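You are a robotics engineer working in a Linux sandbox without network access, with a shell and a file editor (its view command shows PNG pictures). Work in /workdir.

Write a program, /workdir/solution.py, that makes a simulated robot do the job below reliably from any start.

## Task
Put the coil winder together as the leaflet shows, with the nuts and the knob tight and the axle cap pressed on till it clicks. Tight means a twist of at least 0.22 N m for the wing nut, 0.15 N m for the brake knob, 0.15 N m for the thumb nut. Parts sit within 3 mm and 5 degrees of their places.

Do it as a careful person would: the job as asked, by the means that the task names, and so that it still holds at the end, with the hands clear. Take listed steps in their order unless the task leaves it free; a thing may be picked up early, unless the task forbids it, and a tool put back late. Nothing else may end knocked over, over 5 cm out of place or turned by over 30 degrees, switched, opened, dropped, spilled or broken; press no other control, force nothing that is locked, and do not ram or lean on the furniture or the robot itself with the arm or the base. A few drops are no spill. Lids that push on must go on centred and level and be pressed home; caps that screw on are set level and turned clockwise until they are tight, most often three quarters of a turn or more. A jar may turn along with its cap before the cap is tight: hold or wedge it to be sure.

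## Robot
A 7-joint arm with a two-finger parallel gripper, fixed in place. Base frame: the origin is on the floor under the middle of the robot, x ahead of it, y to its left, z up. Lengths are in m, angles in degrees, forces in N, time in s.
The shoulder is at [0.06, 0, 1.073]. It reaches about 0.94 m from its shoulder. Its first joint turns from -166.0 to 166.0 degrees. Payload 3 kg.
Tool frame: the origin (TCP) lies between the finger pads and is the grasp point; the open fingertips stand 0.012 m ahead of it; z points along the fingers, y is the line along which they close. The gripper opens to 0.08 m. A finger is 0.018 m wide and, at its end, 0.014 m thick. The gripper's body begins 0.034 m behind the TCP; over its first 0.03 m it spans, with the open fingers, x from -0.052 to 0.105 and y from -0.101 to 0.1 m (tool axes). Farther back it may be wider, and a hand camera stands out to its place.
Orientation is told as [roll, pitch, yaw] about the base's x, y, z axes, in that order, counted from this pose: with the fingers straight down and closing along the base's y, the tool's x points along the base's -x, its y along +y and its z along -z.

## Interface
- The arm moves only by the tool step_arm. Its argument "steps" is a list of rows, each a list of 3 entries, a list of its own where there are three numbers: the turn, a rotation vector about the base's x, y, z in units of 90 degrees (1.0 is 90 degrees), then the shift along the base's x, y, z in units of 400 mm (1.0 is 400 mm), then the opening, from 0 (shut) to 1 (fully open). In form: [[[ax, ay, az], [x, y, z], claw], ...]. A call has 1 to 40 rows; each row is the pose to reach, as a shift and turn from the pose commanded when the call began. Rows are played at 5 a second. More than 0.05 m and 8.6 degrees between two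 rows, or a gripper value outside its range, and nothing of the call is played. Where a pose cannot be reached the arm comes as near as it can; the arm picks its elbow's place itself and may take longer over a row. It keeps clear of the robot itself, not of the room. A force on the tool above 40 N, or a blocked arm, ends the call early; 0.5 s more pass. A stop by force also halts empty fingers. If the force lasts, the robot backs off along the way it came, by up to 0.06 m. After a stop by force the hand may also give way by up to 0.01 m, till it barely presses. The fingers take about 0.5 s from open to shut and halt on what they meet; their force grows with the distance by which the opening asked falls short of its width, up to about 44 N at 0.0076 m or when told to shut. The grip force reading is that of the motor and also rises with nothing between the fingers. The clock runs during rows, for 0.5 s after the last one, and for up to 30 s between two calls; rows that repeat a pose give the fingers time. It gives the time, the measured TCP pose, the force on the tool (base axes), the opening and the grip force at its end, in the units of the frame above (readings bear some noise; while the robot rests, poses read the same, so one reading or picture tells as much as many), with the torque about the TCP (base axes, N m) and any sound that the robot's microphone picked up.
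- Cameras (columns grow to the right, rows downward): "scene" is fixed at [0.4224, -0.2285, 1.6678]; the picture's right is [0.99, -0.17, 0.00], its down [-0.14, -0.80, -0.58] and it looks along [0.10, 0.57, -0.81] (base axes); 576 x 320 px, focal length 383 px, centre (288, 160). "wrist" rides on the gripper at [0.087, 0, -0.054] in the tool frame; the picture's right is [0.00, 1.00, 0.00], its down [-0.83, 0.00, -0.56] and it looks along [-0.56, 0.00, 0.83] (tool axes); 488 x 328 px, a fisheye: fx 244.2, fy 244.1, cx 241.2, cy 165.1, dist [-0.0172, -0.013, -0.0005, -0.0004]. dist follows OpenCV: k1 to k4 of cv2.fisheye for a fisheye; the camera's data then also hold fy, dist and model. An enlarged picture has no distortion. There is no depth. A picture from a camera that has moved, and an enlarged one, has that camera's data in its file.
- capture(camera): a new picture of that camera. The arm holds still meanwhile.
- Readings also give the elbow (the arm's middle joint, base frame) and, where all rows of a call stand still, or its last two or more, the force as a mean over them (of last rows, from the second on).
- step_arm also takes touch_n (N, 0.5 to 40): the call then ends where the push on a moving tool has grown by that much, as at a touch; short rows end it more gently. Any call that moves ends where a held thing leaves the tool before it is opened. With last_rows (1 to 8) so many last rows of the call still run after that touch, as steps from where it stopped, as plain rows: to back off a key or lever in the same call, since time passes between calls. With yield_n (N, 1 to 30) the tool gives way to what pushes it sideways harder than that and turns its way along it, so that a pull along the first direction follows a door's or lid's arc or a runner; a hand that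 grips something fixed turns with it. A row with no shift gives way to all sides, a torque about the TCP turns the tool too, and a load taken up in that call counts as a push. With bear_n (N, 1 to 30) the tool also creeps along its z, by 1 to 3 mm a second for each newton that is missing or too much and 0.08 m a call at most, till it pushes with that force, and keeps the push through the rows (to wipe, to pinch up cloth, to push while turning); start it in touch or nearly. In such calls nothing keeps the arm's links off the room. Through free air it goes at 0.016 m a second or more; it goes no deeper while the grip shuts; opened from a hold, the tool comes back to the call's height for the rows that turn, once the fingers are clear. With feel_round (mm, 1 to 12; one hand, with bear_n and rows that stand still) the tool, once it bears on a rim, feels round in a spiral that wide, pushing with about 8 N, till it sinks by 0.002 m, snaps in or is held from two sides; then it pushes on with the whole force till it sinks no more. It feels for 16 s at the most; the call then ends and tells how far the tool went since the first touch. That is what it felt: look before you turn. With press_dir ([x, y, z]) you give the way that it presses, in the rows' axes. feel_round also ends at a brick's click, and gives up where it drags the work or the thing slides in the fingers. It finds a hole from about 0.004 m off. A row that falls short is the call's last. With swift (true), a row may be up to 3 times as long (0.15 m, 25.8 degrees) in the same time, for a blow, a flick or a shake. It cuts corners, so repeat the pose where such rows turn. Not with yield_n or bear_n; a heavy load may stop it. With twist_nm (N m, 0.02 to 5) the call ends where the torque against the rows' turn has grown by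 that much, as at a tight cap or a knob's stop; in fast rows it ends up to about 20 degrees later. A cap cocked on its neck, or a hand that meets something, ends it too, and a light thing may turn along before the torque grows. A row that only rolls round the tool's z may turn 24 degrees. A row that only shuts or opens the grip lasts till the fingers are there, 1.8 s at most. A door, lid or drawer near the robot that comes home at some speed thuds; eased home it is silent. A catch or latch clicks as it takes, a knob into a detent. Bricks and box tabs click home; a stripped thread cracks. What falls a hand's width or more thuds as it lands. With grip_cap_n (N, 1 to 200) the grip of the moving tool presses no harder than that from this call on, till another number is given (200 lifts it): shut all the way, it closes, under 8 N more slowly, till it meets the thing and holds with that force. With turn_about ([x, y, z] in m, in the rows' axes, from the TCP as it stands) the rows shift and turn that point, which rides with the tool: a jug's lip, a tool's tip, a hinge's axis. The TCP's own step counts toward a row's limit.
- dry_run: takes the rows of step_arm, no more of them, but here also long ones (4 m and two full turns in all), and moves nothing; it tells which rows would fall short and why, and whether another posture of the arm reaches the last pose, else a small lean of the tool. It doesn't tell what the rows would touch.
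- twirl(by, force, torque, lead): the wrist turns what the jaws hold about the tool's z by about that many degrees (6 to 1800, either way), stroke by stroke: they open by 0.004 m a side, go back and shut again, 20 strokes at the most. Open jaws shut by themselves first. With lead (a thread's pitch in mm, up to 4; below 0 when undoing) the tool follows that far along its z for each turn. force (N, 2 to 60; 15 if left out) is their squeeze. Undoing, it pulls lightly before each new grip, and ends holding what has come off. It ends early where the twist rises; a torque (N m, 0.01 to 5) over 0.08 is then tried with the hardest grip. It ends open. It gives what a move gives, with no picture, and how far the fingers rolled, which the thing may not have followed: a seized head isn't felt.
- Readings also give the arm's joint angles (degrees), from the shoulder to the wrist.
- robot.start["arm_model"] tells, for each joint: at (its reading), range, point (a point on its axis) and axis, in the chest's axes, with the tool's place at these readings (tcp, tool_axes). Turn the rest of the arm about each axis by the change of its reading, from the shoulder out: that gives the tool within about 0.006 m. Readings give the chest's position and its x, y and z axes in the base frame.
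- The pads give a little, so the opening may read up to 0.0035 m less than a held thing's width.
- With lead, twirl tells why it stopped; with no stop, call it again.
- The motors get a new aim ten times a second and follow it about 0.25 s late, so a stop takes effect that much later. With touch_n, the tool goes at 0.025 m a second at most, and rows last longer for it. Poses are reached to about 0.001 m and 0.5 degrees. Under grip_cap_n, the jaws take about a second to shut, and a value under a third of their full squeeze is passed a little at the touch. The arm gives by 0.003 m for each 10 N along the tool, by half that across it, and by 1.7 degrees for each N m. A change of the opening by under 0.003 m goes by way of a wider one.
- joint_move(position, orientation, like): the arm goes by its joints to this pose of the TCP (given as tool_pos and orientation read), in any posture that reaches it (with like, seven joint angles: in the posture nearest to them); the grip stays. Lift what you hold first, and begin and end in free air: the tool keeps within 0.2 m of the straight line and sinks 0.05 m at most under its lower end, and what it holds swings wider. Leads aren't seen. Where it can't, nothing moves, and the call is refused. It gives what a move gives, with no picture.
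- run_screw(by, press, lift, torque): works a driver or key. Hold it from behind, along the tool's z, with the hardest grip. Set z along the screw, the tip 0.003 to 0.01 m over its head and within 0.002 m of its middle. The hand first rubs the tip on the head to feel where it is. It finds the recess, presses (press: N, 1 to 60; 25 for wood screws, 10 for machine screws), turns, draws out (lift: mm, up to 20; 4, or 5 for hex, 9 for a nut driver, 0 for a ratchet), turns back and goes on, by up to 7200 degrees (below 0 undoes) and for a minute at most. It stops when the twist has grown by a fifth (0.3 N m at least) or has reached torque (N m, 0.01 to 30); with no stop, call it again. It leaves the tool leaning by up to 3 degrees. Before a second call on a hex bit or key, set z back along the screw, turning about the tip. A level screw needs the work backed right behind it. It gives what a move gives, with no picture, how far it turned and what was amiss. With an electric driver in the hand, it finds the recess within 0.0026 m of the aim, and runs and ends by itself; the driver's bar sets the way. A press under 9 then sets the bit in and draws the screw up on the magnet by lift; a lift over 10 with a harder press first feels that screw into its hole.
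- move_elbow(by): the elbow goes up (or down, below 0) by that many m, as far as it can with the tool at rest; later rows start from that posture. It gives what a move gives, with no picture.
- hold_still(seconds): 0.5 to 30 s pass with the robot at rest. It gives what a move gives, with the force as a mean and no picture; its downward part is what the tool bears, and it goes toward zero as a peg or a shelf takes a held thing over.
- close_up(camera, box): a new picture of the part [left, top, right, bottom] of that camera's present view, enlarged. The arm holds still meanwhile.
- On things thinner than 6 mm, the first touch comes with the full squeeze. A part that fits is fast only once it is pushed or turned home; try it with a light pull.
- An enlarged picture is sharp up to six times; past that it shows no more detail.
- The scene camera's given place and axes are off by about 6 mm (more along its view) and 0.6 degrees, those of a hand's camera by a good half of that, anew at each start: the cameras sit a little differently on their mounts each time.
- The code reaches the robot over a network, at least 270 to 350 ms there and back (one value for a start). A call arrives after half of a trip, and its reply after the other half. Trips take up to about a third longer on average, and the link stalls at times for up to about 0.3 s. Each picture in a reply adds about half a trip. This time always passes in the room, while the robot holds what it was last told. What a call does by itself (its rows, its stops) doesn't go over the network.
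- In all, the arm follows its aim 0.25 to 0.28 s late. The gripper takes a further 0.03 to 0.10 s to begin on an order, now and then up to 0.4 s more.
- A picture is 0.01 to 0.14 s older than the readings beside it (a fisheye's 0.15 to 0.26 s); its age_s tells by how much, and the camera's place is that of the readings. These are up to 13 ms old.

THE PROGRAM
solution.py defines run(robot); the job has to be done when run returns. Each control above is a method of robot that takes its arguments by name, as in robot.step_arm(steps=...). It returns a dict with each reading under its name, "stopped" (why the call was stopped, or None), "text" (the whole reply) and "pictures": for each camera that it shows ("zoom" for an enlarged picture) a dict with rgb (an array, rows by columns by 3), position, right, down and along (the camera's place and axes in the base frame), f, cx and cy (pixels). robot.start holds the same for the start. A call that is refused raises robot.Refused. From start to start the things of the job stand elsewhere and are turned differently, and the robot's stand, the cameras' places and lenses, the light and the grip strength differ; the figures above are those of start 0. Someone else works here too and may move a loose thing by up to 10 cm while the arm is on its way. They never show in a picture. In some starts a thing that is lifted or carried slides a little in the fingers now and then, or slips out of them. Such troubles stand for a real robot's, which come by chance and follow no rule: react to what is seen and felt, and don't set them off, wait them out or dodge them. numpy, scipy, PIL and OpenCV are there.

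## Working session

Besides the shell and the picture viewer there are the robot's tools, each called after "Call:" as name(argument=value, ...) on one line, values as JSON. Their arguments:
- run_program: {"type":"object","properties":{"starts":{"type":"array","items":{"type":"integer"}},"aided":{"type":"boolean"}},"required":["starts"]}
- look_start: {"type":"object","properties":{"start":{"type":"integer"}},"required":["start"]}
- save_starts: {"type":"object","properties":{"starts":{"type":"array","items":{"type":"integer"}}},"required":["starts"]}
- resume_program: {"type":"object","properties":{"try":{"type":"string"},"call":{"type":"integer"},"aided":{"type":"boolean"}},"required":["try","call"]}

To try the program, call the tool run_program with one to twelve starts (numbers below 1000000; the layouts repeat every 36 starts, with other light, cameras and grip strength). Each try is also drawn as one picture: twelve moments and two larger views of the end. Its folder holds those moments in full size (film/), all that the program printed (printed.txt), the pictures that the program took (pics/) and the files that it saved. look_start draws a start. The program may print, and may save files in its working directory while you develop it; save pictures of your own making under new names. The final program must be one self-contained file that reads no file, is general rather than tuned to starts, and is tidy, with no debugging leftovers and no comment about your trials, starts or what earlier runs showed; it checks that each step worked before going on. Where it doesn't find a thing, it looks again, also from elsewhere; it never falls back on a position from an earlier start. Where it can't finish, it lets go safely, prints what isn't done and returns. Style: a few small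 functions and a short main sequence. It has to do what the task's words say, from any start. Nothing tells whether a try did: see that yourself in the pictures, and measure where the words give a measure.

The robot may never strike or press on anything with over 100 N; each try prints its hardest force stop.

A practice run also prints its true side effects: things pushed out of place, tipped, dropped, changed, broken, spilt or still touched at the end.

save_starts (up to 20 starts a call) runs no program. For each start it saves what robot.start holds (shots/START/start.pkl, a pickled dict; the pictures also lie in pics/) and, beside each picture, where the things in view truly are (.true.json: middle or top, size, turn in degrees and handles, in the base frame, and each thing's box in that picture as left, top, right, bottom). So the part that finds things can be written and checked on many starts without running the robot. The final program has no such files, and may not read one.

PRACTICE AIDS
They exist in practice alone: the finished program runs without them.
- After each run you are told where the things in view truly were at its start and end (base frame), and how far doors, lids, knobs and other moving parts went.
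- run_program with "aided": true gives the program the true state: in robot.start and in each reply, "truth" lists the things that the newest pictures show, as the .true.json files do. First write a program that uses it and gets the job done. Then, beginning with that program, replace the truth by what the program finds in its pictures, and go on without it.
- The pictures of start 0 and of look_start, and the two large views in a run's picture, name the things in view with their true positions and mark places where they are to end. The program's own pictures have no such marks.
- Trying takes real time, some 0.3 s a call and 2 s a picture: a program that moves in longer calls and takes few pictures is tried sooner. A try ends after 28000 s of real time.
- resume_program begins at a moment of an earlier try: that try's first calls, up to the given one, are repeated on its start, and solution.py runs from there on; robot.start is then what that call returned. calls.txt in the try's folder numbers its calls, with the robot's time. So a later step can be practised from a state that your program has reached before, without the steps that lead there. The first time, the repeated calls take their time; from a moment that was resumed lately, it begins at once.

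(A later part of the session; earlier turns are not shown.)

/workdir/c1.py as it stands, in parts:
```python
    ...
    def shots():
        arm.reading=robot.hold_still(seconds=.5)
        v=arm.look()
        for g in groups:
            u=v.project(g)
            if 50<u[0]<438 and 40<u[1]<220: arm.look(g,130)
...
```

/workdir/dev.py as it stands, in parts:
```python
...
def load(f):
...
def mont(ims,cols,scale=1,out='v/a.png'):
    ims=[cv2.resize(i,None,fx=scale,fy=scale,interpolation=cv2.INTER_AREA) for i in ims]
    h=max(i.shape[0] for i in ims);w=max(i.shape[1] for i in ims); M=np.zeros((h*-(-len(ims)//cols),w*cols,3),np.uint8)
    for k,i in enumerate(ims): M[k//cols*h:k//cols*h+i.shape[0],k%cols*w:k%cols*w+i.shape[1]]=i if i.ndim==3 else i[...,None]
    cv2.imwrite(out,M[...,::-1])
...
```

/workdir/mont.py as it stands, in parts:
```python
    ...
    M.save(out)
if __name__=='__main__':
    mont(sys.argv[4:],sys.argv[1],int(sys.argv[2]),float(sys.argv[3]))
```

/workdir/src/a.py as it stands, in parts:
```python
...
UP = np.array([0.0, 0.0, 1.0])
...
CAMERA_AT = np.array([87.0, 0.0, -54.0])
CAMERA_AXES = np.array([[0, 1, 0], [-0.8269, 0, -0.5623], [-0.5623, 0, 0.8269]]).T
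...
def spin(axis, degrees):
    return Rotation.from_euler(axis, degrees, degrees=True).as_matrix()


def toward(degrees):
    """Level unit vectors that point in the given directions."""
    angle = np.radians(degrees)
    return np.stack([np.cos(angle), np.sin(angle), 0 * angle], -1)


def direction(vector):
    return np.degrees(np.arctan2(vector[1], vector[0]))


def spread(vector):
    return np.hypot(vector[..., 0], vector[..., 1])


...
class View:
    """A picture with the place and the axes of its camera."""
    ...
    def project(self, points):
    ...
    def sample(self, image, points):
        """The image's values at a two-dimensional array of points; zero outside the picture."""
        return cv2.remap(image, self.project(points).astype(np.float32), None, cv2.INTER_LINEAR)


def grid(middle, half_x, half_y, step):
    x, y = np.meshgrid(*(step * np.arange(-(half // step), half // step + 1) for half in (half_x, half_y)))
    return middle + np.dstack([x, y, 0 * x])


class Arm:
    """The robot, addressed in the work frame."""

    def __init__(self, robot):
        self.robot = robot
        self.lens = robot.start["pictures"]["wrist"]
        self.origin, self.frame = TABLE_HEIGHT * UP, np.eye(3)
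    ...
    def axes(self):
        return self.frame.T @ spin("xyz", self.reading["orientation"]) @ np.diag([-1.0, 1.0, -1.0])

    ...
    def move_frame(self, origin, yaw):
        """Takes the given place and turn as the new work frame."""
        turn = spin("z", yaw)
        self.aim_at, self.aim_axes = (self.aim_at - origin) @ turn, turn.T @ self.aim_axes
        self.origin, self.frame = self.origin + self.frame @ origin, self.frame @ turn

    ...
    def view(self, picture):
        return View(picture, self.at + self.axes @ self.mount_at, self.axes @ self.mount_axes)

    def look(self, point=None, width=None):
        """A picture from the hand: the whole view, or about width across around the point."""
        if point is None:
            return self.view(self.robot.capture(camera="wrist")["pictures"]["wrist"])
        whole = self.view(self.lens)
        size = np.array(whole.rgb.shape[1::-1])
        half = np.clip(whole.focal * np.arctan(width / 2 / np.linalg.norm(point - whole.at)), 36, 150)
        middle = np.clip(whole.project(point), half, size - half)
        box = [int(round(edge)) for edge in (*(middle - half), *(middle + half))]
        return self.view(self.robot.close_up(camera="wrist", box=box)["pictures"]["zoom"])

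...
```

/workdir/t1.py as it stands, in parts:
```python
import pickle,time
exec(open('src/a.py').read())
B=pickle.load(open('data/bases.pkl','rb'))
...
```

View /workdir/v/a.png

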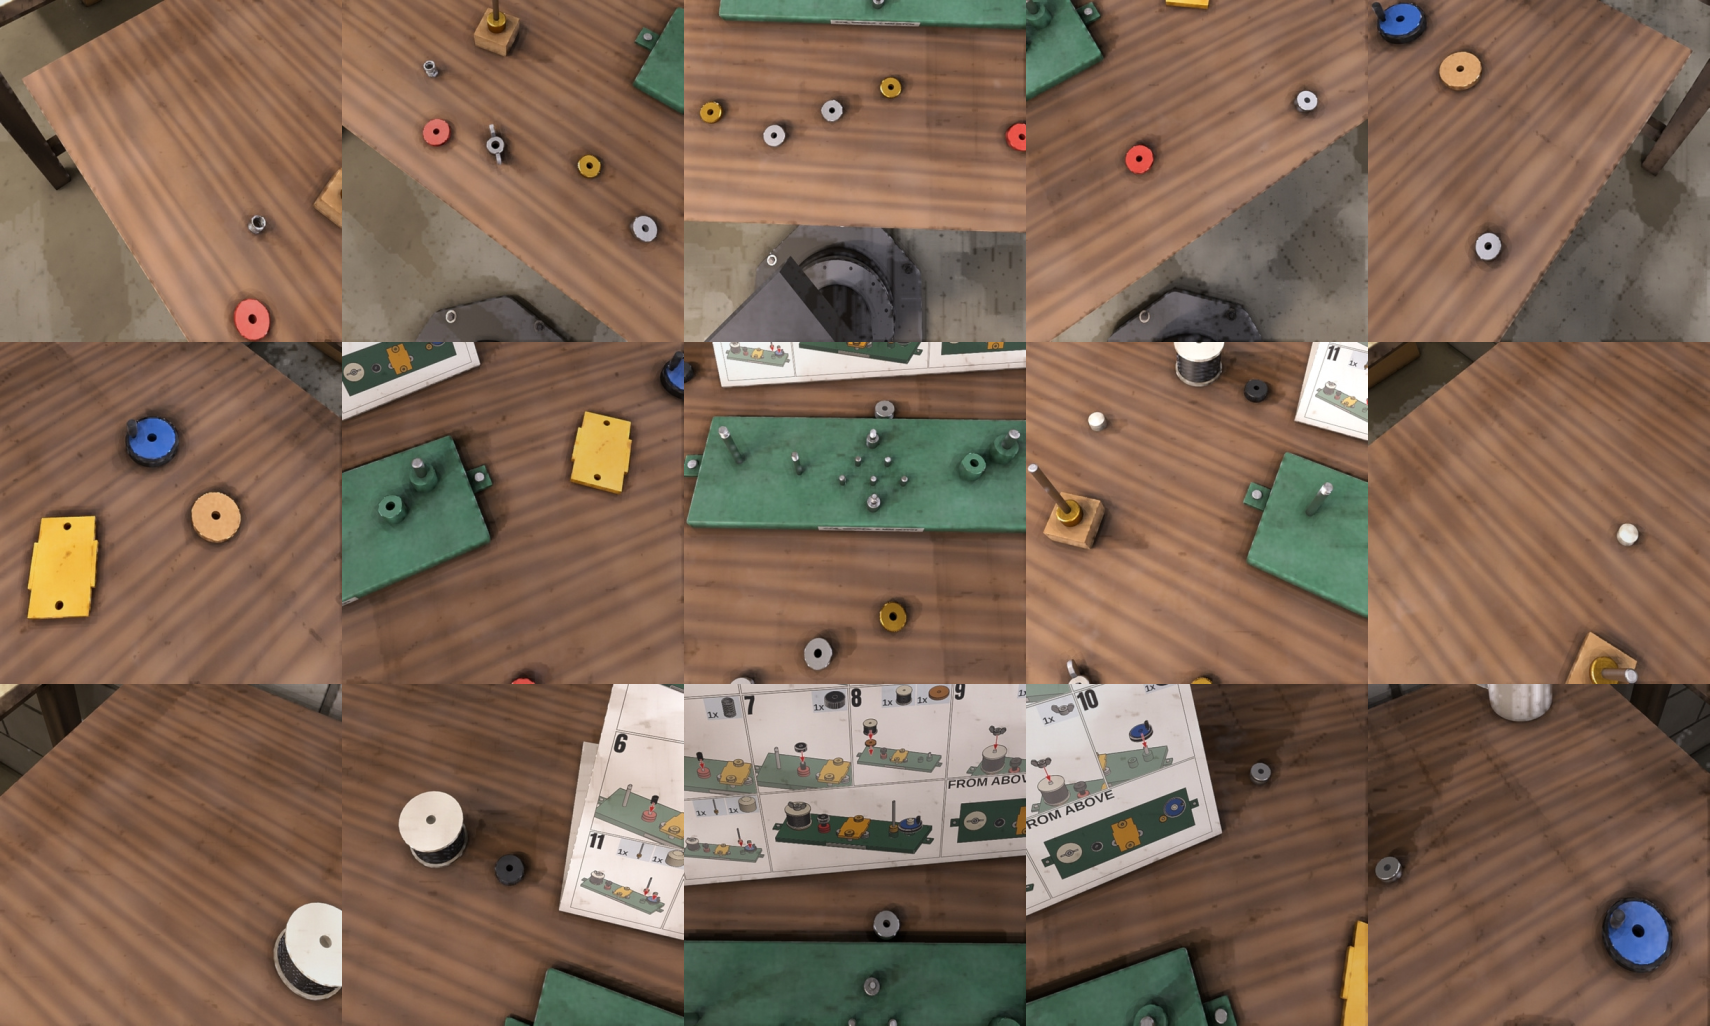

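View /workdir/v/b.png

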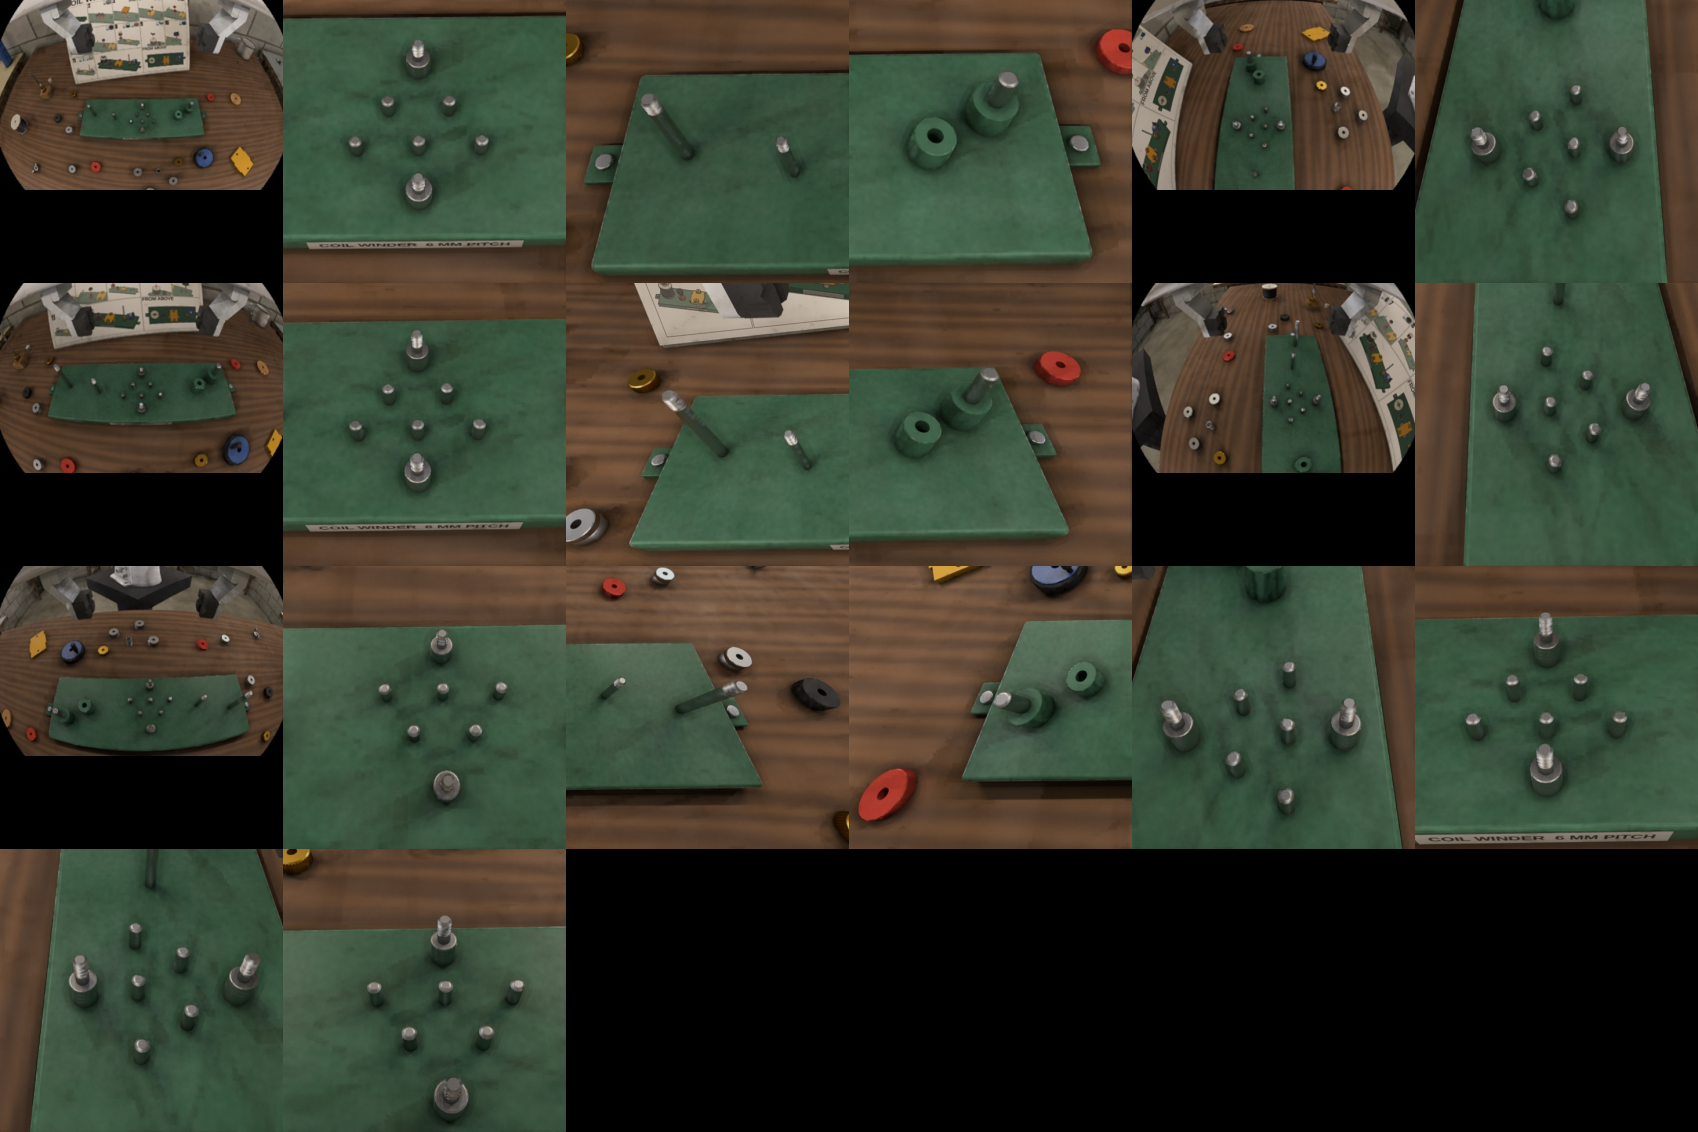

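Call:
run_program(starts=[2,4,5,9,11,15,19], aided=true)

```text
start 2: the program ran to its end; ended at 215 s after 141 calls; force stops 0; side effects: none; picture: runs/013_start2/film.png
truly, at the start (base frame, m): cork disc middle [0.507, 0.14, 0.744], turned -23.0 degrees; wire spool middle [0.023, 0.636, 0.765], turned -148.0 degrees; felt pad middle [0.222, 0.392, 0.744], turned -126.0 degrees; felt pad middle [0.357, 0.18, 0.744], turned 77.0 degrees; steel spring middle [0.157, 0.38, 0.75], turned 83.0 degrees; grooved roller middle [0.33, 0.335, 0.746], turned 167.0 degrees; grooved roller middle [0.593, 0.145, 0.746], turned 167.0 degrees; grooved roller middle [0.278, 0.279, 0.746], turned -74.0 degrees; grooved roller middle [0.387, 0.3, 0.746], turned -12.0 degrees; grooved roller middle [0.255, 0.429, 0.746], turned 157.0 degrees; roller cover middle [0.636, 0.329, 0.744], turned -126.0 degrees; hand wheel middle [0.523, 0.276, 0.762], turned 162.0 degrees; winding mandrel middle [0.15, 0.825, 0.81], turned -62.0 degrees; wing nut middle [0.173, 0.508, 0.75], turned 102.0 degrees; brake knob middle [0.123, 0.478, 0.746], turned 98.0 degrees; thumb nut middle [0.2, 0.444, 0.744], turned 20.0 degrees
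truly, at the end (base frame, m): cork disc middle [0.507, 0.14, 0.744], turned -23.0 degrees; wire spool middle [-0.012, 0.579, 0.765], turned -147.0 degrees; felt pad middle [0.222, 0.392, 0.744], turned -126.0 degrees; felt pad middle [0.357, 0.18, 0.744], turned 77.0 degrees; steel spring middle [0.157, 0.38, 0.75], turned 83.0 degrees; grooved roller middle [0.33, 0.335, 0.746], turned 167.0 degrees; grooved roller middle [0.593, 0.145, 0.746], turned 167.0 degrees; grooved roller middle [0.278, 0.279, 0.746], turned -74.0 degrees; grooved roller middle [0.387, 0.3, 0.746], turned -12.0 degrees; grooved roller middle [0.255, 0.429, 0.746], turned 157.0 degrees; roller cover middle [0.636, 0.329, 0.744], turned -126.0 degrees; hand wheel middle [0.523, 0.276, 0.762], turned 162.0 degrees; winding mandrel middle [0.15, 0.825, 0.81], turned -62.0 degrees; wing nut middle [0.173, 0.508, 0.75], turned 102.0 degrees; brake knob middle [0.123, 0.478, 0.746], turned 98.0 degrees; thumb nut middle [0.2, 0.444, 0.744], turned 20.0 degrees
16 {'grooved roller', 'roller cover', 'wing nut', 'steel spring', 'hand wheel', 'brake knob', 'wire spool', 'cork disc', 'winding mandrel', 'felt pad', 'thumb nut'}
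## calls 142 sim 214.1 real 155

start 4: the program ran to its end; ended at 189 s after 133 calls; force stops 0; side effects: none; picture: runs/013_start4/film.png
truly, at the start (base frame, m): cork disc middle [0.777, -0.267, 0.744], turned 117.0 degrees; wire spool middle [0.408, 0.043, 0.765], turned 149.0 degrees; felt pad middle [0.673, 0.029, 0.744], turned -115.0 degrees; felt pad middle [0.472, -0.267, 0.744], turned 116.0 degrees; steel spring middle [0.684, 0.173, 0.75], turned 115.0 degrees; grooved roller middle [0.542, -0.19, 0.746], turned -64.0 degrees; grooved roller middle [0.476, 0.088, 0.746], turned -174.0 degrees; grooved roller middle [0.372, -0.064, 0.746], turned 104.0 degrees; grooved roller middle [0.678, -0.194, 0.746], turned 53.0 degrees; grooved roller middle [0.343, 0.369, 0.746], turned 164.0 degrees; roller cover middle [0.423, -0.356, 0.744], turned -34.0 degrees; hand wheel middle [0.443, -0.165, 0.762], turned -38.0 degrees; winding mandrel middle [0.551, 0.3, 0.81], turned -94.0 degrees; wing nut middle [0.393, 0.171, 0.75], turned 166.0 degrees; brake knob middle [0.552, 0.42, 0.746], turned 16.0 degrees; thumb nut middle [0.369, 0.285, 0.744], turned -114.0 degrees
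truly, at the end (base frame, m): wire spool middle [0.408, 0.043, 0.765], turned 149.0 degrees; felt pad middle [0.673, 0.029, 0.744], turned -115.0 degrees; felt pad middle [0.472, -0.267, 0.744], turned 116.0 degrees; steel spring middle [0.684, 0.173, 0.75], turned 115.0 degrees; grooved roller middle [0.542, -0.19, 0.746], turned -64.0 degrees; grooved roller middle [0.476, 0.088, 0.746], turned -174.0 degrees; grooved roller middle [0.372, -0.064, 0.746], turned 104.0 degrees; grooved roller middle [0.678, -0.194, 0.746], turned 53.0 degrees; grooved roller middle [0.343, 0.369, 0.746], turned 164.0 degrees; roller cover middle [0.423, -0.356, 0.744], turned -34.0 degrees; hand wheel middle [0.443, -0.165, 0.762], turned -38.0 degrees; winding mandrel middle [0.551, 0.3, 0.81], turned -94.0 degrees; wing nut middle [0.393, 0.171, 0.75], turned 166.0 degrees; brake knob middle [0.552, 0.42, 0.746], turned 16.0 degrees; thumb nut middle [0.369, 0.285, 0.744], turned -114.0 degrees; thumb nut middle [0.541, -0.294, 0.744], turned 42.0 degrees
16 {'steel spring', 'cork disc', 'wire spool', 'felt pad', 'hand wheel', 'winding mandrel', 'brake knob', 'roller cover', 'wing nut', 'thumb nut', 'grooved roller'}
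## calls 134 sim 188.8 real 140

start 5: the program ran to its end; ended at 205 s after 140 calls; force stops 0; side effects: none; picture: runs/013_start5/film.png
truly, at the start (base frame, m): cork disc middle [0.817, 0.317, 0.744], turned -174.0 degrees; wire spool middle [0.184, 0.478, 0.765], turned 130.0 degrees; felt pad middle [0.097, 0.588, 0.744], turned -144.0 degrees; felt pad middle [0.676, 0.045, 0.744], turned 99.0 degrees; steel spring middle [0.346, 0.701, 0.75], turned 140.0 degrees; grooved roller middle [0.403, 0.558, 0.746], turned -150.0 degrees; grooved roller middle [0.549, 0.397, 0.746], turned 103.0 degrees; grooved roller middle [0.324, 0.357, 0.746], turned -145.0 degrees; grooved roller middle [0.501, 0.165, 0.746], turned 164.0 degrees; grooved roller middle [0.583, 0.069, 0.746], turned -17.0 degrees; roller cover middle [0.73, -0.039, 0.744], turned -53.0 degrees; hand wheel middle [0.393, 0.239, 0.762], turned -17.0 degrees; winding mandrel middle [0.3, 0.537, 0.81], turned -65.0 degrees; wing nut middle [0.136, 0.536, 0.75], turned 85.0 degrees; brake knob middle [0.281, 0.442, 0.746], turned -150.0 degrees; thumb nut middle [0.201, 0.661, 0.744], turned 116.0 degrees
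truly, at the end (base frame, m): wire spool middle [0.184, 0.478, 0.765], turned 130.0 degrees; felt pad middle [0.097, 0.588, 0.744], turned -144.0 degrees; felt pad middle [0.676, 0.045, 0.744], turned 99.0 degrees; steel spring middle [0.346, 0.701, 0.75], turned 140.0 degrees; grooved roller middle [0.403, 0.558, 0.746], turned -150.0 degrees; grooved roller middle [0.549, 0.397, 0.746], turned 103.0 degrees; grooved roller middle [0.324, 0.357, 0.746], turned -145.0 degrees; grooved roller middle [0.501, 0.165, 0.746], turned 164.0 degrees; grooved roller middle [0.583, 0.069, 0.746], turned -17.0 degrees; roller cover middle [0.73, -0.039, 0.744], turned -53.0 degrees; hand wheel middle [0.393, 0.239, 0.762], turned -17.0 degrees; winding mandrel middle [0.3, 0.537, 0.81], turned -65.0 degrees; wing nut middle [0.136, 0.536, 0.75], turned 85.0 degrees; brake knob middle [0.281, 0.442, 0.746], turned -150.0 degrees; thumb nut middle [0.201, 0.661, 0.744], turned 116.0 degrees; axle cap middle [0.235, 0.406, 0.747], turned -129.0 degrees
16 {'felt pad', 'cork disc', 'steel spring', 'hand wheel', 'thumb nut', 'grooved roller', 'wire spool', 'roller cover', 'wing nut', 'brake knob', 'winding mandrel'}
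## calls 141 sim 204.3 real 155

start 9: the program ran to its end; ended at 231 s after 145 calls; force stops 0; side effects: none; picture: runs/013_start9/film.png
truly, at the start (base frame, m): cork disc middle [0.612, 0.227, 0.744], turned 114.0 degrees; wire spool middle [0.177, 0.471, 0.765], turned -144.0 degrees; felt pad middle [0.413, 0.422, 0.744], turned -132.0 degrees; felt pad middle [0.503, 0.259, 0.744], turned 27.0 degrees; steel spring middle [0.204, 0.632, 0.75], turned -135.0 degrees; grooved roller middle [0.314, 0.365, 0.746], turned 52.0 degrees; grooved roller middle [0.27, 0.577, 0.746], turned 47.0 degrees; grooved roller middle [0.306, 0.534, 0.746], turned 23.0 degrees; grooved roller middle [0.434, 0.278, 0.746], turned 64.0 degrees; grooved roller middle [0.5, 0.142, 0.746], turned 153.0 degrees; roller cover middle [0.734, 0.127, 0.744], turned -80.0 degrees; hand wheel middle [0.764, 0.273, 0.762], turned 143.0 degrees; winding mandrel middle [0.343, 0.74, 0.81], turned -73.0 degrees; wing nut middle [0.315, 0.429, 0.75], turned -61.0 degrees; brake knob middle [0.415, 0.354, 0.746], turned 42.0 degrees; thumb nut middle [0.096, 0.672, 0.744], turned 162.0 degrees
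truly, at the end (base frame, m): cork disc middle [0.612, 0.227, 0.744], turned 114.0 degrees; wire spool middle [0.177, 0.471, 0.765], turned -144.0 degrees; felt pad middle [0.413, 0.422, 0.744], turned -132.0 degrees; felt pad middle [0.503, 0.259, 0.744], turned 27.0 degrees; steel spring middle [0.204, 0.632, 0.75], turned -135.0 degrees; grooved roller middle [0.314, 0.365, 0.746], turned 52.0 degrees; grooved roller middle [0.27, 0.577, 0.746], turned 47.0 degrees; grooved roller middle [0.306, 0.534, 0.746], turned 23.0 degrees; grooved roller middle [0.434, 0.278, 0.746], turned 64.0 degrees; grooved roller middle [0.5, 0.142, 0.746], turned 153.0 degrees; roller cover middle [0.734, 0.127, 0.744], turned -80.0 degrees; hand wheel middle [0.764, 0.273, 0.762], turned 143.0 degrees; winding mandrel middle [0.343, 0.74, 0.81], turned -73.0 degrees; wing nut middle [0.315, 0.429, 0.75], turned -61.0 degrees; brake knob middle [0.415, 0.354, 0.746], turned 42.0 degrees; thumb nut middle [0.096, 0.672, 0.744], turned 162.0 degrees
16 {'cork disc', 'thumb nut', 'wire spool', 'grooved roller', 'brake knob', 'winding mandrel', 'steel spring', 'felt pad', 'hand wheel', 'roller cover', 'wing nut'}
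## calls 146 sim 230.4 real 161

start 11: the program ran to its end; ended at 193 s after 134 calls; force stops 0; side effects: none; picture: runs/013_start11/film.png
truly, at the start (base frame, m): cork disc middle [0.377, -0.228, 0.744], turned -113.0 degrees; wire spool middle [0.524, 0.316, 0.765], turned -26.0 degrees; felt pad middle [0.525, 0.191, 0.744], turned 13.0 degrees; felt pad middle [0.354, -0.395, 0.744], turned 72.0 degrees; steel spring middle [0.357, 0.129, 0.75], turned -118.0 degrees; grooved roller middle [0.424, -0.105, 0.746], turned 162.0 degrees; grooved roller middle [0.446, -0.161, 0.746], turned 66.0 degrees; grooved roller middle [0.437, -0.001, 0.746], turned 91.0 degrees; grooved roller middle [0.383, 0.016, 0.746], turned -11.0 degrees; grooved roller middle [0.678, 0.128, 0.746], turned 173.0 degrees; roller cover middle [0.549, -0.473, 0.744], turned 123.0 degrees; hand wheel middle [0.578, -0.324, 0.762], turned 27.0 degrees; winding mandrel middle [0.611, 0.325, 0.81], turned -93.0 degrees; wing nut middle [0.43, 0.145, 0.75], turned 172.0 degrees; brake knob middle [0.677, 0.056, 0.746], turned -138.0 degrees; thumb nut middle [0.497, 0.239, 0.744], turned 170.0 degrees
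truly, at the end (base frame, m): cork disc middle [0.377, -0.228, 0.744], turned -113.0 degrees; wire spool middle [0.524, 0.316, 0.765], turned -26.0 degrees; felt pad middle [0.525, 0.191, 0.744], turned 13.0 degrees; felt pad middle [0.354, -0.395, 0.744], turned 72.0 degrees; steel spring middle [0.357, 0.129, 0.75], turned -118.0 degrees; grooved roller middle [0.424, -0.105, 0.746], turned 162.0 degrees; grooved roller middle [0.446, -0.161, 0.746], turned 66.0 degrees; grooved roller middle [0.437, -0.001, 0.746], turned 91.0 degrees; grooved roller middle [0.383, 0.016, 0.746], turned -11.0 degrees; grooved roller middle [0.678, 0.128, 0.746], turned 173.0 degrees; roller cover middle [0.549, -0.473, 0.744], turned 123.0 degrees; hand wheel middle [0.578, -0.324, 0.762], turned 27.0 degrees; winding mandrel middle [0.611, 0.325, 0.81], turned -93.0 degrees; wing nut middle [0.43, 0.145, 0.75], turned 172.0 degrees; brake knob middle [0.677, 0.056, 0.746], turned -138.0 degrees; thumb nut middle [0.497, 0.239, 0.744], turned 170.0 degrees
16 {'roller cover', 'thumb nut', 'hand wheel', 'wire spool', 'winding mandrel', 'felt pad', 'cork disc', 'brake knob', 'wing nut', 'steel spring', 'grooved roller'}
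## calls 135 sim 192.2 real 148

start 15: the program ran to its end; ended at 222 s after 142 calls; force stops 0; side effects: none; picture: runs/013_start15/film.png
truly, at the start (base frame, m): cork disc middle [0.661, 0.386, 0.744], turned -46.0 degrees; wire spool middle [0.285, 0.751, 0.765], turned -105.0 degrees; felt pad middle [0.401, 0.646, 0.744], turned -98.0 degrees; felt pad middle [0.553, 0.146, 0.744], turned -18.0 degrees; steel spring middle [0.236, 0.839, 0.75], turned -150.0 degrees; grooved roller middle [0.315, 0.307, 0.746], turned -90.0 degrees; grooved roller middle [0.28, 0.441, 0.746], turned 61.0 degrees; grooved roller middle [0.703, 0.217, 0.746], turned 28.0 degrees; grooved roller middle [0.339, 0.357, 0.746], turned -63.0 degrees; grooved roller middle [0.485, 0.239, 0.746], turned 35.0 degrees; roller cover middle [0.447, 0.156, 0.744], turned -44.0 degrees; hand wheel middle [0.593, 0.272, 0.762], turned -142.0 degrees; winding mandrel middle [0.081, 0.696, 0.81], turned -52.0 degrees; wing nut middle [0.002, 0.715, 0.75], turned 89.0 degrees; brake knob middle [0.105, 0.475, 0.746], turned 110.0 degrees; thumb nut middle [0.214, 0.536, 0.744], turned 77.0 degrees
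truly, at the end (base frame, m): cork disc middle [0.661, 0.386, 0.744], turned -46.0 degrees; felt pad middle [0.401, 0.646, 0.744], turned -98.0 degrees; felt pad middle [0.553, 0.146, 0.744], turned -18.0 degrees; grooved roller middle [0.315, 0.307, 0.746], turned -90.0 degrees; grooved roller middle [0.189, 0.452, 0.746], turned 76.0 degrees; grooved roller middle [0.703, 0.217, 0.746], turned 28.0 degrees; grooved roller middle [0.339, 0.357, 0.746], turned -63.0 degrees; grooved roller middle [0.485, 0.239, 0.746], turned 35.0 degrees; roller cover middle [0.447, 0.156, 0.744], turned -44.0 degrees; hand wheel middle [0.593, 0.272, 0.762], turned -142.0 degrees; brake knob middle [0.105, 0.475, 0.746], turned 110.0 degrees; thumb nut middle [0.214, 0.536, 0.744], turned 77.0 degrees; thumb nut middle [0.75, 0.193, 0.744], turned 39.0 degrees; axle cap middle [0.271, 0.347, 0.747], turned 39.0 degrees; coil winder leaflet middle [0.609, 0.657, 0.873], turned -44.0 degrees; wooden block middle [0.081, 0.696, 0.753], turned -52.0 degrees
17 {'brake knob', 'winding mandrel', 'steel spring', 'felt pad', 'roller cover', 'hand wheel', 'wire spool', 'wing nut', 'grooved roller', 'thumb nut', 'cork disc'}
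## calls 143 sim 221.2 real 164

start 19: the program ran to its end; ended at 215 s after 141 calls; force stops 0; side effects: none; picture: runs/013_start19/film.png
truly, at the start (base frame, m): cork disc middle [0.571, 0.252, 0.744], turned -149.0 degrees; wire spool middle [0.08, 0.687, 0.765], turned 126.0 degrees; felt pad middle [0.369, 0.415, 0.744], turned -178.0 degrees; felt pad middle [0.83, 0.362, 0.744], turned -21.0 degrees; grooved roller middle [0.38, 0.333, 0.746], turned 96.0 degrees; grooved roller middle [0.221, 0.477, 0.746], turned 106.0 degrees; grooved roller middle [0.467, 0.608, 0.746], turned 60.0 degrees; grooved roller middle [0.614, 0.462, 0.746], turned -13.0 degrees; grooved roller middle [0.268, 0.435, 0.746], turned 158.0 degrees; roller cover middle [0.757, 0.137, 0.744], turned -51.0 degrees; hand wheel middle [0.496, 0.16, 0.762], turned 58.0 degrees; winding mandrel middle [0.288, 0.751, 0.81], turned -28.0 degrees; wing nut middle [0.23, 0.612, 0.75], turned -116.0 degrees; brake knob middle [0.179, 0.529, 0.746], turned -143.0 degrees; thumb nut middle [0.281, 0.597, 0.744], turned 80.0 degrees; thumb nut middle [0.691, 0.326, 0.744], turned -76.0 degrees
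truly, at the end (base frame, m): cork disc middle [0.571, 0.252, 0.744], turned -149.0 degrees; wire spool middle [0.08, 0.687, 0.765], turned 126.0 degrees; felt pad middle [0.369, 0.415, 0.744], turned -178.0 degrees; felt pad middle [0.83, 0.362, 0.744], turned -21.0 degrees; steel spring middle [0.429, 0.238, 0.75], turned -11.0 degrees; grooved roller middle [0.38, 0.333, 0.746], turned 96.0 degrees; grooved roller middle [0.221, 0.477, 0.746], turned 106.0 degrees; grooved roller middle [0.467, 0.608, 0.746], turned 60.0 degrees; grooved roller middle [0.614, 0.462, 0.746], turned -13.0 degrees; grooved roller middle [0.268, 0.435, 0.746], turned 158.0 degrees; roller cover middle [0.757, 0.137, 0.744], turned -51.0 degrees; hand wheel middle [0.496, 0.16, 0.762], turned 58.0 degrees; winding mandrel middle [0.288, 0.751, 0.81], turned -28.0 degrees; wing nut middle [0.23, 0.612, 0.75], turned -116.0 degrees; brake knob middle [0.179, 0.529, 0.746], turned -143.0 degrees; thumb nut middle [0.281, 0.597, 0.744], turned 80.0 degrees
16 {'winding mandrel', 'grooved roller', 'roller cover', 'felt pad', 'thumb nut', 'wire spool', 'hand wheel', 'steel spring', 'cork disc', 'brake knob', 'wing nut'}
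## calls 142 sim 214.6 real 158
```

```bash
cd /workdir; for s in 2 4 5 9 11 15 19; do cp runs/013_start$s/log.pkl data/c$s.pkl; done
python3 - <<'E'
exec(open('dev.py').read())
rows={n:[] for n in ('steel spring','wing nut','grooved roller','thumb nut','winding mandrel','hand wheel')}
for f in sorted(glob.glob('data/c*.pkl')):
    arm,L=load(f)
    for n in rows:
        l=[l for l in L if l['tag']==n and 'pic' in l][0]; im=l['pic']['rgb'][::-1,::-1]
        k=0 if n in('winding mandrel','hand wheel') else 90
        rows[n].append(cv2.resize(im[k:488-k,k:488-k],(190,190),interpolation=cv2.INTER_AREA))
mont(sum(rows.values(),[]),10)
E
```

```text
(no output)
```

View /workdir/v/a.png

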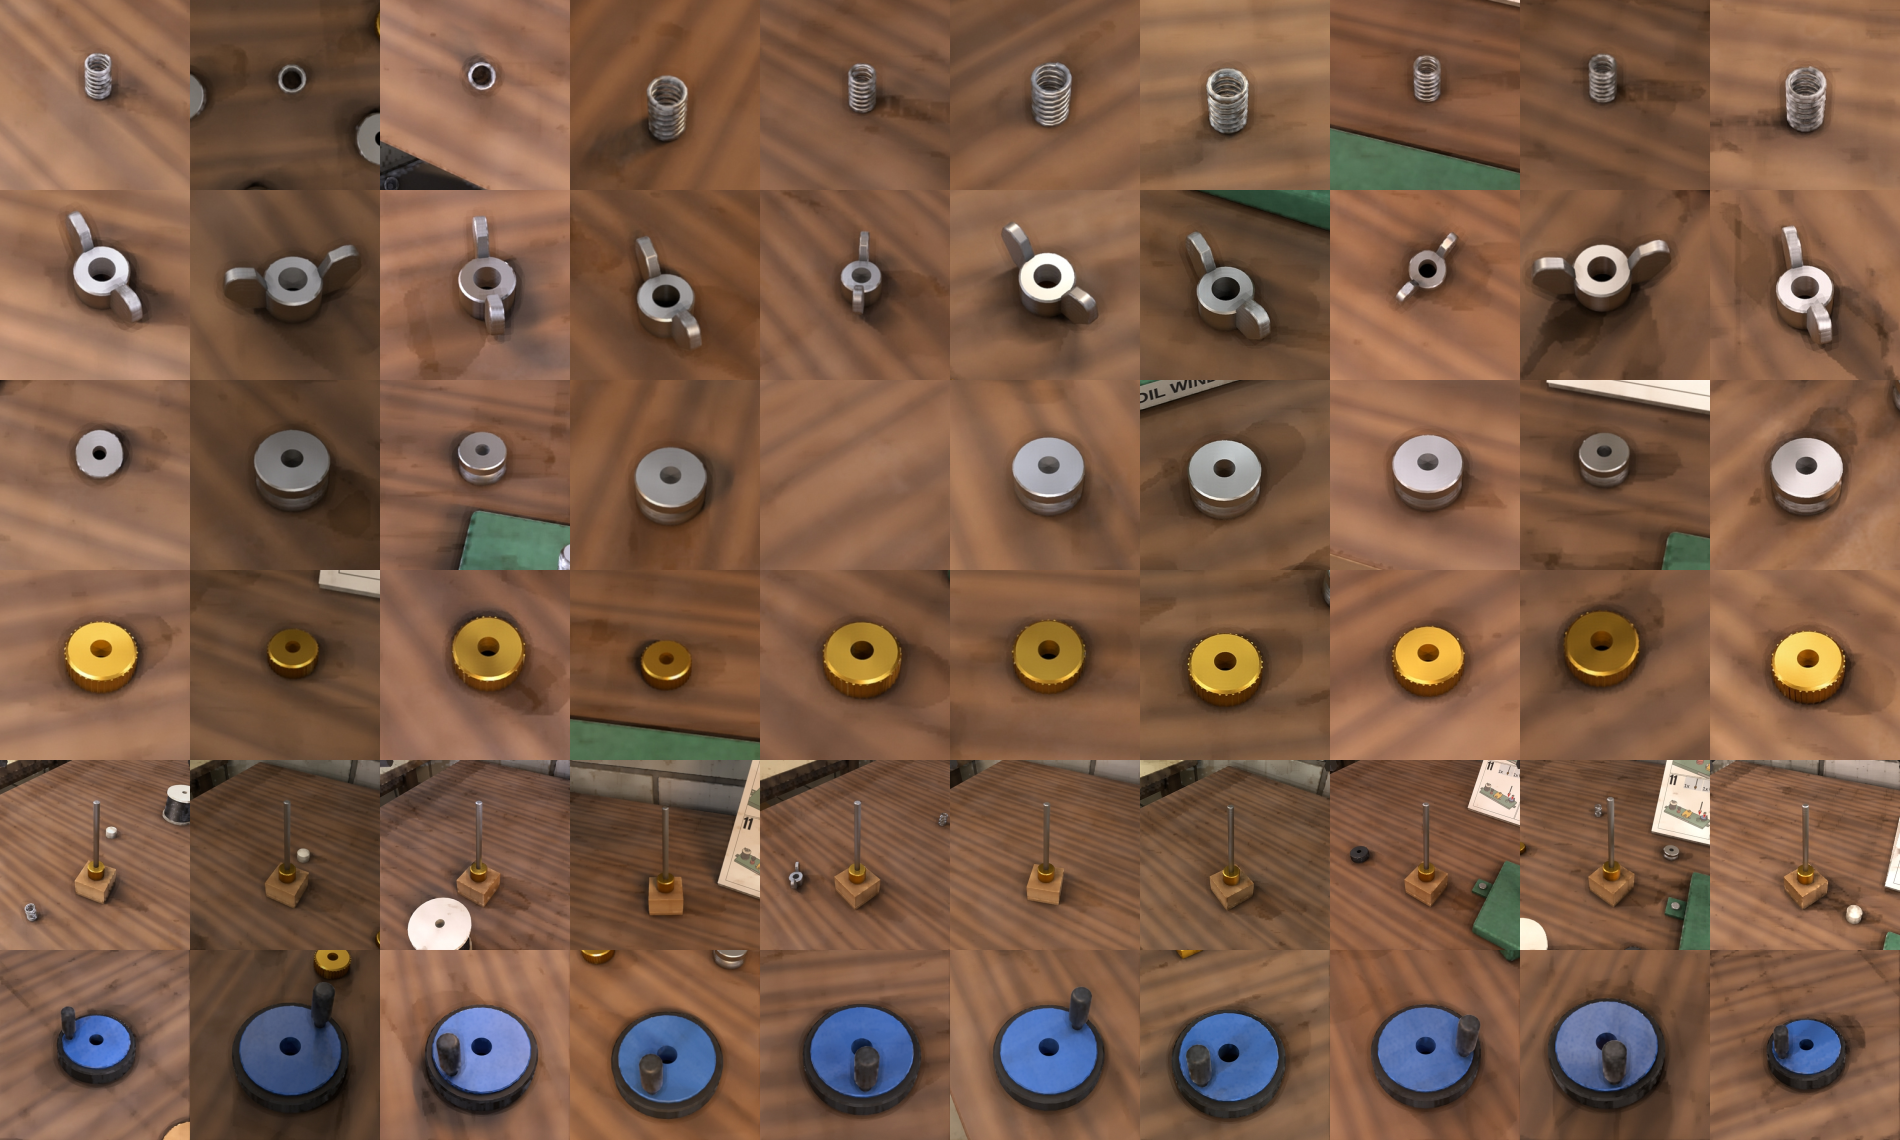

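```bash
cd /workdir; python3 - <<'E'
s=open('src/a.py').read()
s=s.replace('''cv2.INTER_LINEAR)


def grid''','''cv2.INTER_LINEAR)

    def edges(self, blur):
        """Edges as vectors of twice their angle, each near unit length at its crest."""
        if blur not in self.fields:
            image = cv2.GaussianBlur(np.log(self.rgb.astype(np.float32) + 25), (0, 0), blur)
            gx, gy = (cv2.Scharr(image, -1, *order) * blur / 32 for order in ((1, 0), (0, 1)))
            near = cv2.getStructuringElement(cv2.MORPH_ELLIPSE, (2 * int(2 * blur + 0.5) + 1,) * 2)
            strength = cv2.dilate((gx * gx + gy * gy).sum(2), near) + 0.05 ** 2
            self.fields[blur] = np.dstack([(gy * gy - gx * gx).sum(2), -2 * (gx * gy).sum(2)]) / strength[..., None]
        return self.fields[blur]


def grid''')
open('src/a.py','w').write(s)
E
cat > src/b.py <<'E'


@dataclass(frozen=True)
class Drum:
    """An upright cylinder; without a bottom, just a circle."""
    radius: float
    top: float
    bottom: float = None
    x: float = 0.0
    y: float = 0.0

    @property
    def tip(self):
        return np.array([self.x, self.y, self.top], float)

    def outline(self, eye):
        """Rows of a point and a tangent along the edges that are seen from eye."""
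        facing = direction(eye - self.tip)
        turn = np.linspace(-180, 180, 4 * int(np.sqrt(self.radius) * 2.5), endpoint=False)
        rim = np.c_[self.tip + self.radius * toward(facing + turn), toward(facing + turn + 90)]
        if self.bottom is None:
            return rim
        near, drop = np.abs(turn) < 90, np.r_[UP * (self.top - self.bottom), 0, 0, 0]
        count = int(2.5 * np.sqrt(drop[2]) * spread(eye - self.tip) / np.linalg.norm(eye - self.tip))
        sides = [np.r_[self.tip + self.radius * toward(facing + side), UP] - drop * (i + 0.5) / count
                 for side in (-90, 90) for i in range(count)]
        return np.vstack([rim[near | (eye[2] > self.top)], (rim - drop)[near | (eye[2] < self.bottom)], *sides])


def outline(view, shapes, at, axes):
    rows = np.vstack([shape.outline((view.at - at) @ axes) for shape in shapes])
    return at + rows[:, :3] @ axes.T, rows[:, 3:] @ axes.T


def match(view, shapes, at, axes, shifts, blur):
    """How well the shapes' edges agree with the picture at each shift, from -1 to 1."""
    points, tangents = outline(view, shapes, at, axes)
    along = (view.project(points + 0.1 * tangents) - view.project(points)) @ [1, 1j]
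    doubled = np.exp(2j * np.angle(along))
    seen = view.sample(view.edges(blur), points + shifts[:, None])
    return (seen[..., 0] @ doubled.real + seen[..., 1] @ doubled.imag) / len(points)


def locate(view, shapes, at, span, turns=(np.eye(3),), plane=np.eye(3)):
    """Score, place and axes of the shapes' best match within span of at, in the plane's x and y."""
    pixel = np.linalg.norm(at - view.at) / view.focal
    step = max(pixel, span / 14)
    while True:
        blur = float(np.clip(round(0.7 * step / pixel), 1, 6))
        shifts = grid(0, span, span, step).reshape(-1, 3) @ plane.T
        scores = np.array([match(view, shapes, at, axes, shifts, blur) for axes in turns])
        turn, shift = np.unravel_index(scores.argmax(), scores.shape)
        at = at + shifts[shift]
        if step < 0.5 * pixel:
            return scores.max(), at, turns[turn]
        span, step = 1.4 * step, step / 3


ROLLER_PINS = [Drum(3, 29.5, 16, x, y) for x, y in ((-30, -10.25), (-15, 10.25), (0, -10.25), (15, 10.25), (30, -10.25))]
COVER_STUDS = [Drum(3, 44, 16, 0, y) for y in (-34, 34)]
BRAKE_STUD = Drum(3, 58.4, 16, -74, 0)
SPOOL_STUD = Drum(4, 81.2, 16, -137, 12)
BUSHING = Drum(11, 36.3, 16, 98, 4)
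AXLE = Drum(5, 60, 16, 133, 24)
LANDMARKS = [
    [Drum(3, 28.5, None, pin.x, pin.y) for pin in ROLLER_PINS] + [Drum(5.5, 28.5, None, 0, stud.y) for stud in COVER_STUDS],
    [Drum(4.2, 36.3, None, BUSHING.x, BUSHING.y), Drum(5, 59.2, None, AXLE.x, AXLE.y), Drum(5, 6, None, 190, 4)],
    [Drum(3, 57.2, None, BRAKE_STUD.x, BRAKE_STUD.y), Drum(3.9, 80.2, None, SPOOL_STUD.x, SPOOL_STUD.y), Drum(5, 6, None, -192, 4)],
]
E
cat > t2.py <<'E'
exec(open('dev.py').read())
M=sum(LANDMARKS,[])
def cam(sh,x):
    pic,at,ax=sh; T=spin('z',x[9])
    return View(pic,(at+ax@(CAMERA_AT+x[:3])-x[6:9])@T,T.T@ax@CAMERA_AXES@spin('xyz',x[3:6]))
def cal(shots,verbose=False,zw=10):
    x=np.zeros(10)
    for span in (30,4,2):
        obs=[]
        for i,sh in enumerate(shots):
            v=cam(sh,x); ins=lambda m,b: np.abs(v.project(m.tip)-244).max()<b
            if span>10:
                if not ins(M[2],160): continue
                s,at,T=locate(v,LANDMARKS[0],np.zeros(3),span,[spin('z',a) for a in range(-4,5,2)])
                obs+=[(i,k,v.project(at+T@m.tip),s) for k,m in enumerate(LANDMARKS[0])]
            else:
                for k,m in enumerate(M):
                    if ins(m,220):
                        s,at,_=locate(v,[m],np.zeros(3),span)
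                        obs.append((i,k,v.project(at+m.tip),s))
        def res(x):
            C=[cam(sh,x) for sh in shots]
            return np.concatenate([(C[i].project(M[k].tip)-u)/C[i].focal*np.linalg.norm(M[k].tip-C[i].at)*(W[k]) for i,k,u,s in obs]+[x[8:9]*zw,x[3:6]*.1])
        r=least_squares(res,x,loss='soft_l1',f_scale=.3); x=r.x
    return x,obs,r.fun[:-4].reshape(-1,2)
W=np.ones(len(M)); W[[9,12]]=.05
if __name__=='__main__':
  ALL=[]
  for f in sorted(glob.glob('data/c*.pkl')):
    arm,L=load(f); shots=[]
    for l in L:
        if l['tag'] in('cal','low') and l['name']=='close_up': arm.reading=l['reading']; shots.append((l['pic'],arm.at,arm.axes))
    t=time.time(); x,obs,e=cal(shots)
    print(f,x,'yaw',round(direction(arm.frame[:,0])+x[9],2),'med',np.median(abs(e)).round(2),len(obs),round(time.time()-t,1))
    x2=cal(shots[:-4])[0];print('     high only',x2-x)
    x2=cal(shots,zw=0)[0];print('     free z',x2-x)
    ALL+=[(cam(shots[i],x),k,u,s) for i,k,u,s in obs]
    D=pickle.load(open(f,'rb')); arm.move_frame(x[6:9],x[9]); D[0]['frame']=(arm.origin,arm.frame); D[0]['mount']=(CAMERA_AT+x[:3],CAMERA_AXES@spin('xyz',x[3:6])); pickle.dump(D,open(f.replace('/c','/k'),'wb'))
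  for k,m in enumerate(M):
    o=[a for a in ALL if a[1]==k]
    r=least_squares(lambda P:np.concatenate([(v.project(P)-u)/v.focal*np.linalg.norm(P-v.at) for v,_,u,s in o]),m.tip,loss='cauchy',f_scale=.3)
    print(k,m.tip,r.x-m.tip,len(o),'score',np.percentile([a[3] for a in o],[5,50]),'err',np.percentile(abs(r.fun),[50,90,100]))
E
python3 t2.py
```

```text
data/c1.pkl [ 3.05  1.24 -2.45  0.3   0.23 -0.47 16.62 16.73  0.    1.45] yaw -44.55 med 0.11 85 2.3
     high only [ 0.07  0.06 -0.02 -0.01 -0.02  0.02  0.05 -0.    0.   -0.03]
     free z [ -0.1   -0.32 -32.39   0.03   0.12  -0.2   -0.13   0.1   32.35   0.23]
data/c10.pkl [-1.76  1.14  4.54  0.13  0.61  0.2  -6.9   8.6  -0.    1.46] yaw -134.54 med 0.1 81 2.0
     high only [-0.01  0.29 -0.2   0.01 -0.12  0.22  0.15  0.05  0.   -0.27]
     free z [  0.17  -0.05  20.2   -0.05  -0.01   0.09   0.04  -0.02 -20.18  -0.11]
data/c11.pkl [ 0.8   3.45  0.3   0.22  0.2  -0.22  6.7  -9.94 -0.    0.41] yaw -89.59 med 0.1 84 1.9
     high only [-0.07  0.25 -0.09  0.02 -0.06  0.02  0.1  -0.05  0.   -0.04]
     free z [  0.08  -0.07  21.97  -0.02   0.04  -0.18   0.02   0.02 -21.93   0.2 ]
data/c13.pkl [-2.28  1.52 -2.94 -0.27 -0.02  0.09 20.94 -0.05  0.    0.25] yaw -89.75 med 0.15 85 1.9
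     high only [-0.11  0.12 -0.17  0.04 -0.03  0.03  0.02 -0.06 -0.   -0.05]
     free z [ -0.09   0.02 -21.36   0.02  -0.01   0.01  -0.02   0.02  21.36   0.  ]
data/c15.pkl [-2.55  2.73  6.93 -0.28  0.15  0.19  4.56  1.22  0.   -1.03] yaw -45.03 med 0.11 80 1.7
     high only [ 0.39  1.07 -1.92 -0.   -0.93  3.28  1.31 -0.31 -0.   -3.43]
     free z [  0.02  -0.34 -33.53   0.01   0.15  -0.36  -0.16   0.05  33.52   0.38]
data/c19.pkl [  0.48   1.31  -1.55   0.11   0.23  -0.95   9.66 -10.65   0.     1.96] yaw -44.04 med 0.12 82 1.9
     high only [-0.04 -0.27 -0.06  0.02  0.12 -0.23 -0.1  -0.04 -0.    0.26]
     free z [ -0.14   0.03 -42.13   0.05  -0.01  -0.05  -0.04   0.03  42.05   0.03]
data/c2.pkl [-2.07 -2.07 -0.55 -0.03 -0.17 -0.44 -0.21 -9.13 -0.   -0.63] yaw -44.63 med 0.11 82 1.9
     high only [-0.1   0.33 -0.2   0.04 -0.22  0.62  0.2   0.1   0.   -0.67]
     free z [  0.04   0.02  34.73  -0.02  -0.04   0.14  -0.01   0.04 -34.65  -0.16]
data/c4.pkl [  2.85  -0.16  -3.49   0.08   0.31   0.48  18.84 -10.13   0.    -0.2 ] yaw -90.2 med 0.1 84 2.1
     high only [-0.18 -0.23 -0.01  0.02  0.13 -0.36 -0.13  0.15 -0.    0.36]
     free z [ -0.01  -0.1  -13.61  -0.     0.04  -0.09   0.     0.03  13.68   0.09]
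data/c5.pkl [-1.63 -2.13  6.44  0.34 -0.53  0.48 21.75 -1.27  0.   -1.3 ] yaw -45.3 med 0.13 83 2.0
     high only [-0.22  0.03 -0.99  0.12 -0.02  0.06  0.07 -0.07 -0.   -0.13]
     free z [ -0.08   0.13 -42.51   0.03  -0.05   0.08  -0.    -0.    42.5   -0.09]
data/c9.pkl [-0.55 -0.76 -2.34  0.19  0.68 -0.46 15.05  0.14 -0.   -0.55] yaw -44.55 med 0.13 83 1.8
     high only [-0.27  0.05 -0.26  0.07  0.03 -0.18 -0.04 -0.03  0.    0.22]
     free z [ -0.07  -0.    18.4    0.02   0.01  -0.03   0.02  -0.   -18.49   0.05]
0 [-30.   -10.25  28.5 ] [-0.02 -0.   -0.05] 91 score [0.44 0.58] err [0.08 0.22 0.74]
1 [-15.    10.25  28.5 ] [-0.01  0.08 -0.03] 90 score [0.45 0.59] err [0.08 0.23 0.37]
2 [  0.   -10.25  28.5 ] [-0.01 -0.03 -0.02] 90 score [0.43 0.55] err [0.08 0.24 0.45]
3 [15.   10.25 28.5 ] [-0.    0.09 -0.01] 90 score [0.49 0.58] err [0.09 0.22 0.37]
4 [ 30.   -10.25  28.5 ] [-0.   -0.06 -0.01] 87 score [0.44 0.59] err [0.08 0.22 0.4 ]
5 [  0.  -34.   28.5] [ 0.2  -0.01  0.53] 90 score [0.33 0.39] err [0.27 0.66 0.94]
6 [ 0.  34.  28.5] [0.01 0.03 0.09] 90 score [0.29 0.36] err [0.29 0.73 1.13]
7 [98.   4.  36.3] [-0.16 -0.07  0.05] 32 score [0.75 0.81] err [0.1  0.23 0.46]
8 [133.   24.   59.2] [-0.02 -0.05 -0.01] 32 score [0.44 0.61] err [0.12 0.29 0.68]
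9 [190.   4.   6.] [ 0.49  0.47 -1.4 ] 26 score [0.17 0.21] err [0.52 2.91 4.76]
10 [-74.    0.   57.2] [-0.14  0.09 -0.81] 51 score [0.21 0.31] err [0.26 0.97 1.93]
11 [-137.    12.    80.2] [ 0.27 -0.14  0.37] 30 score [0.25 0.32] err [0.17 1.17 2.49]
12 [-192.    4.    6.] [-1.26 -1.04 -0.25] 30 score [0.16 0.19] err [0.45 2.57 6.77]
```

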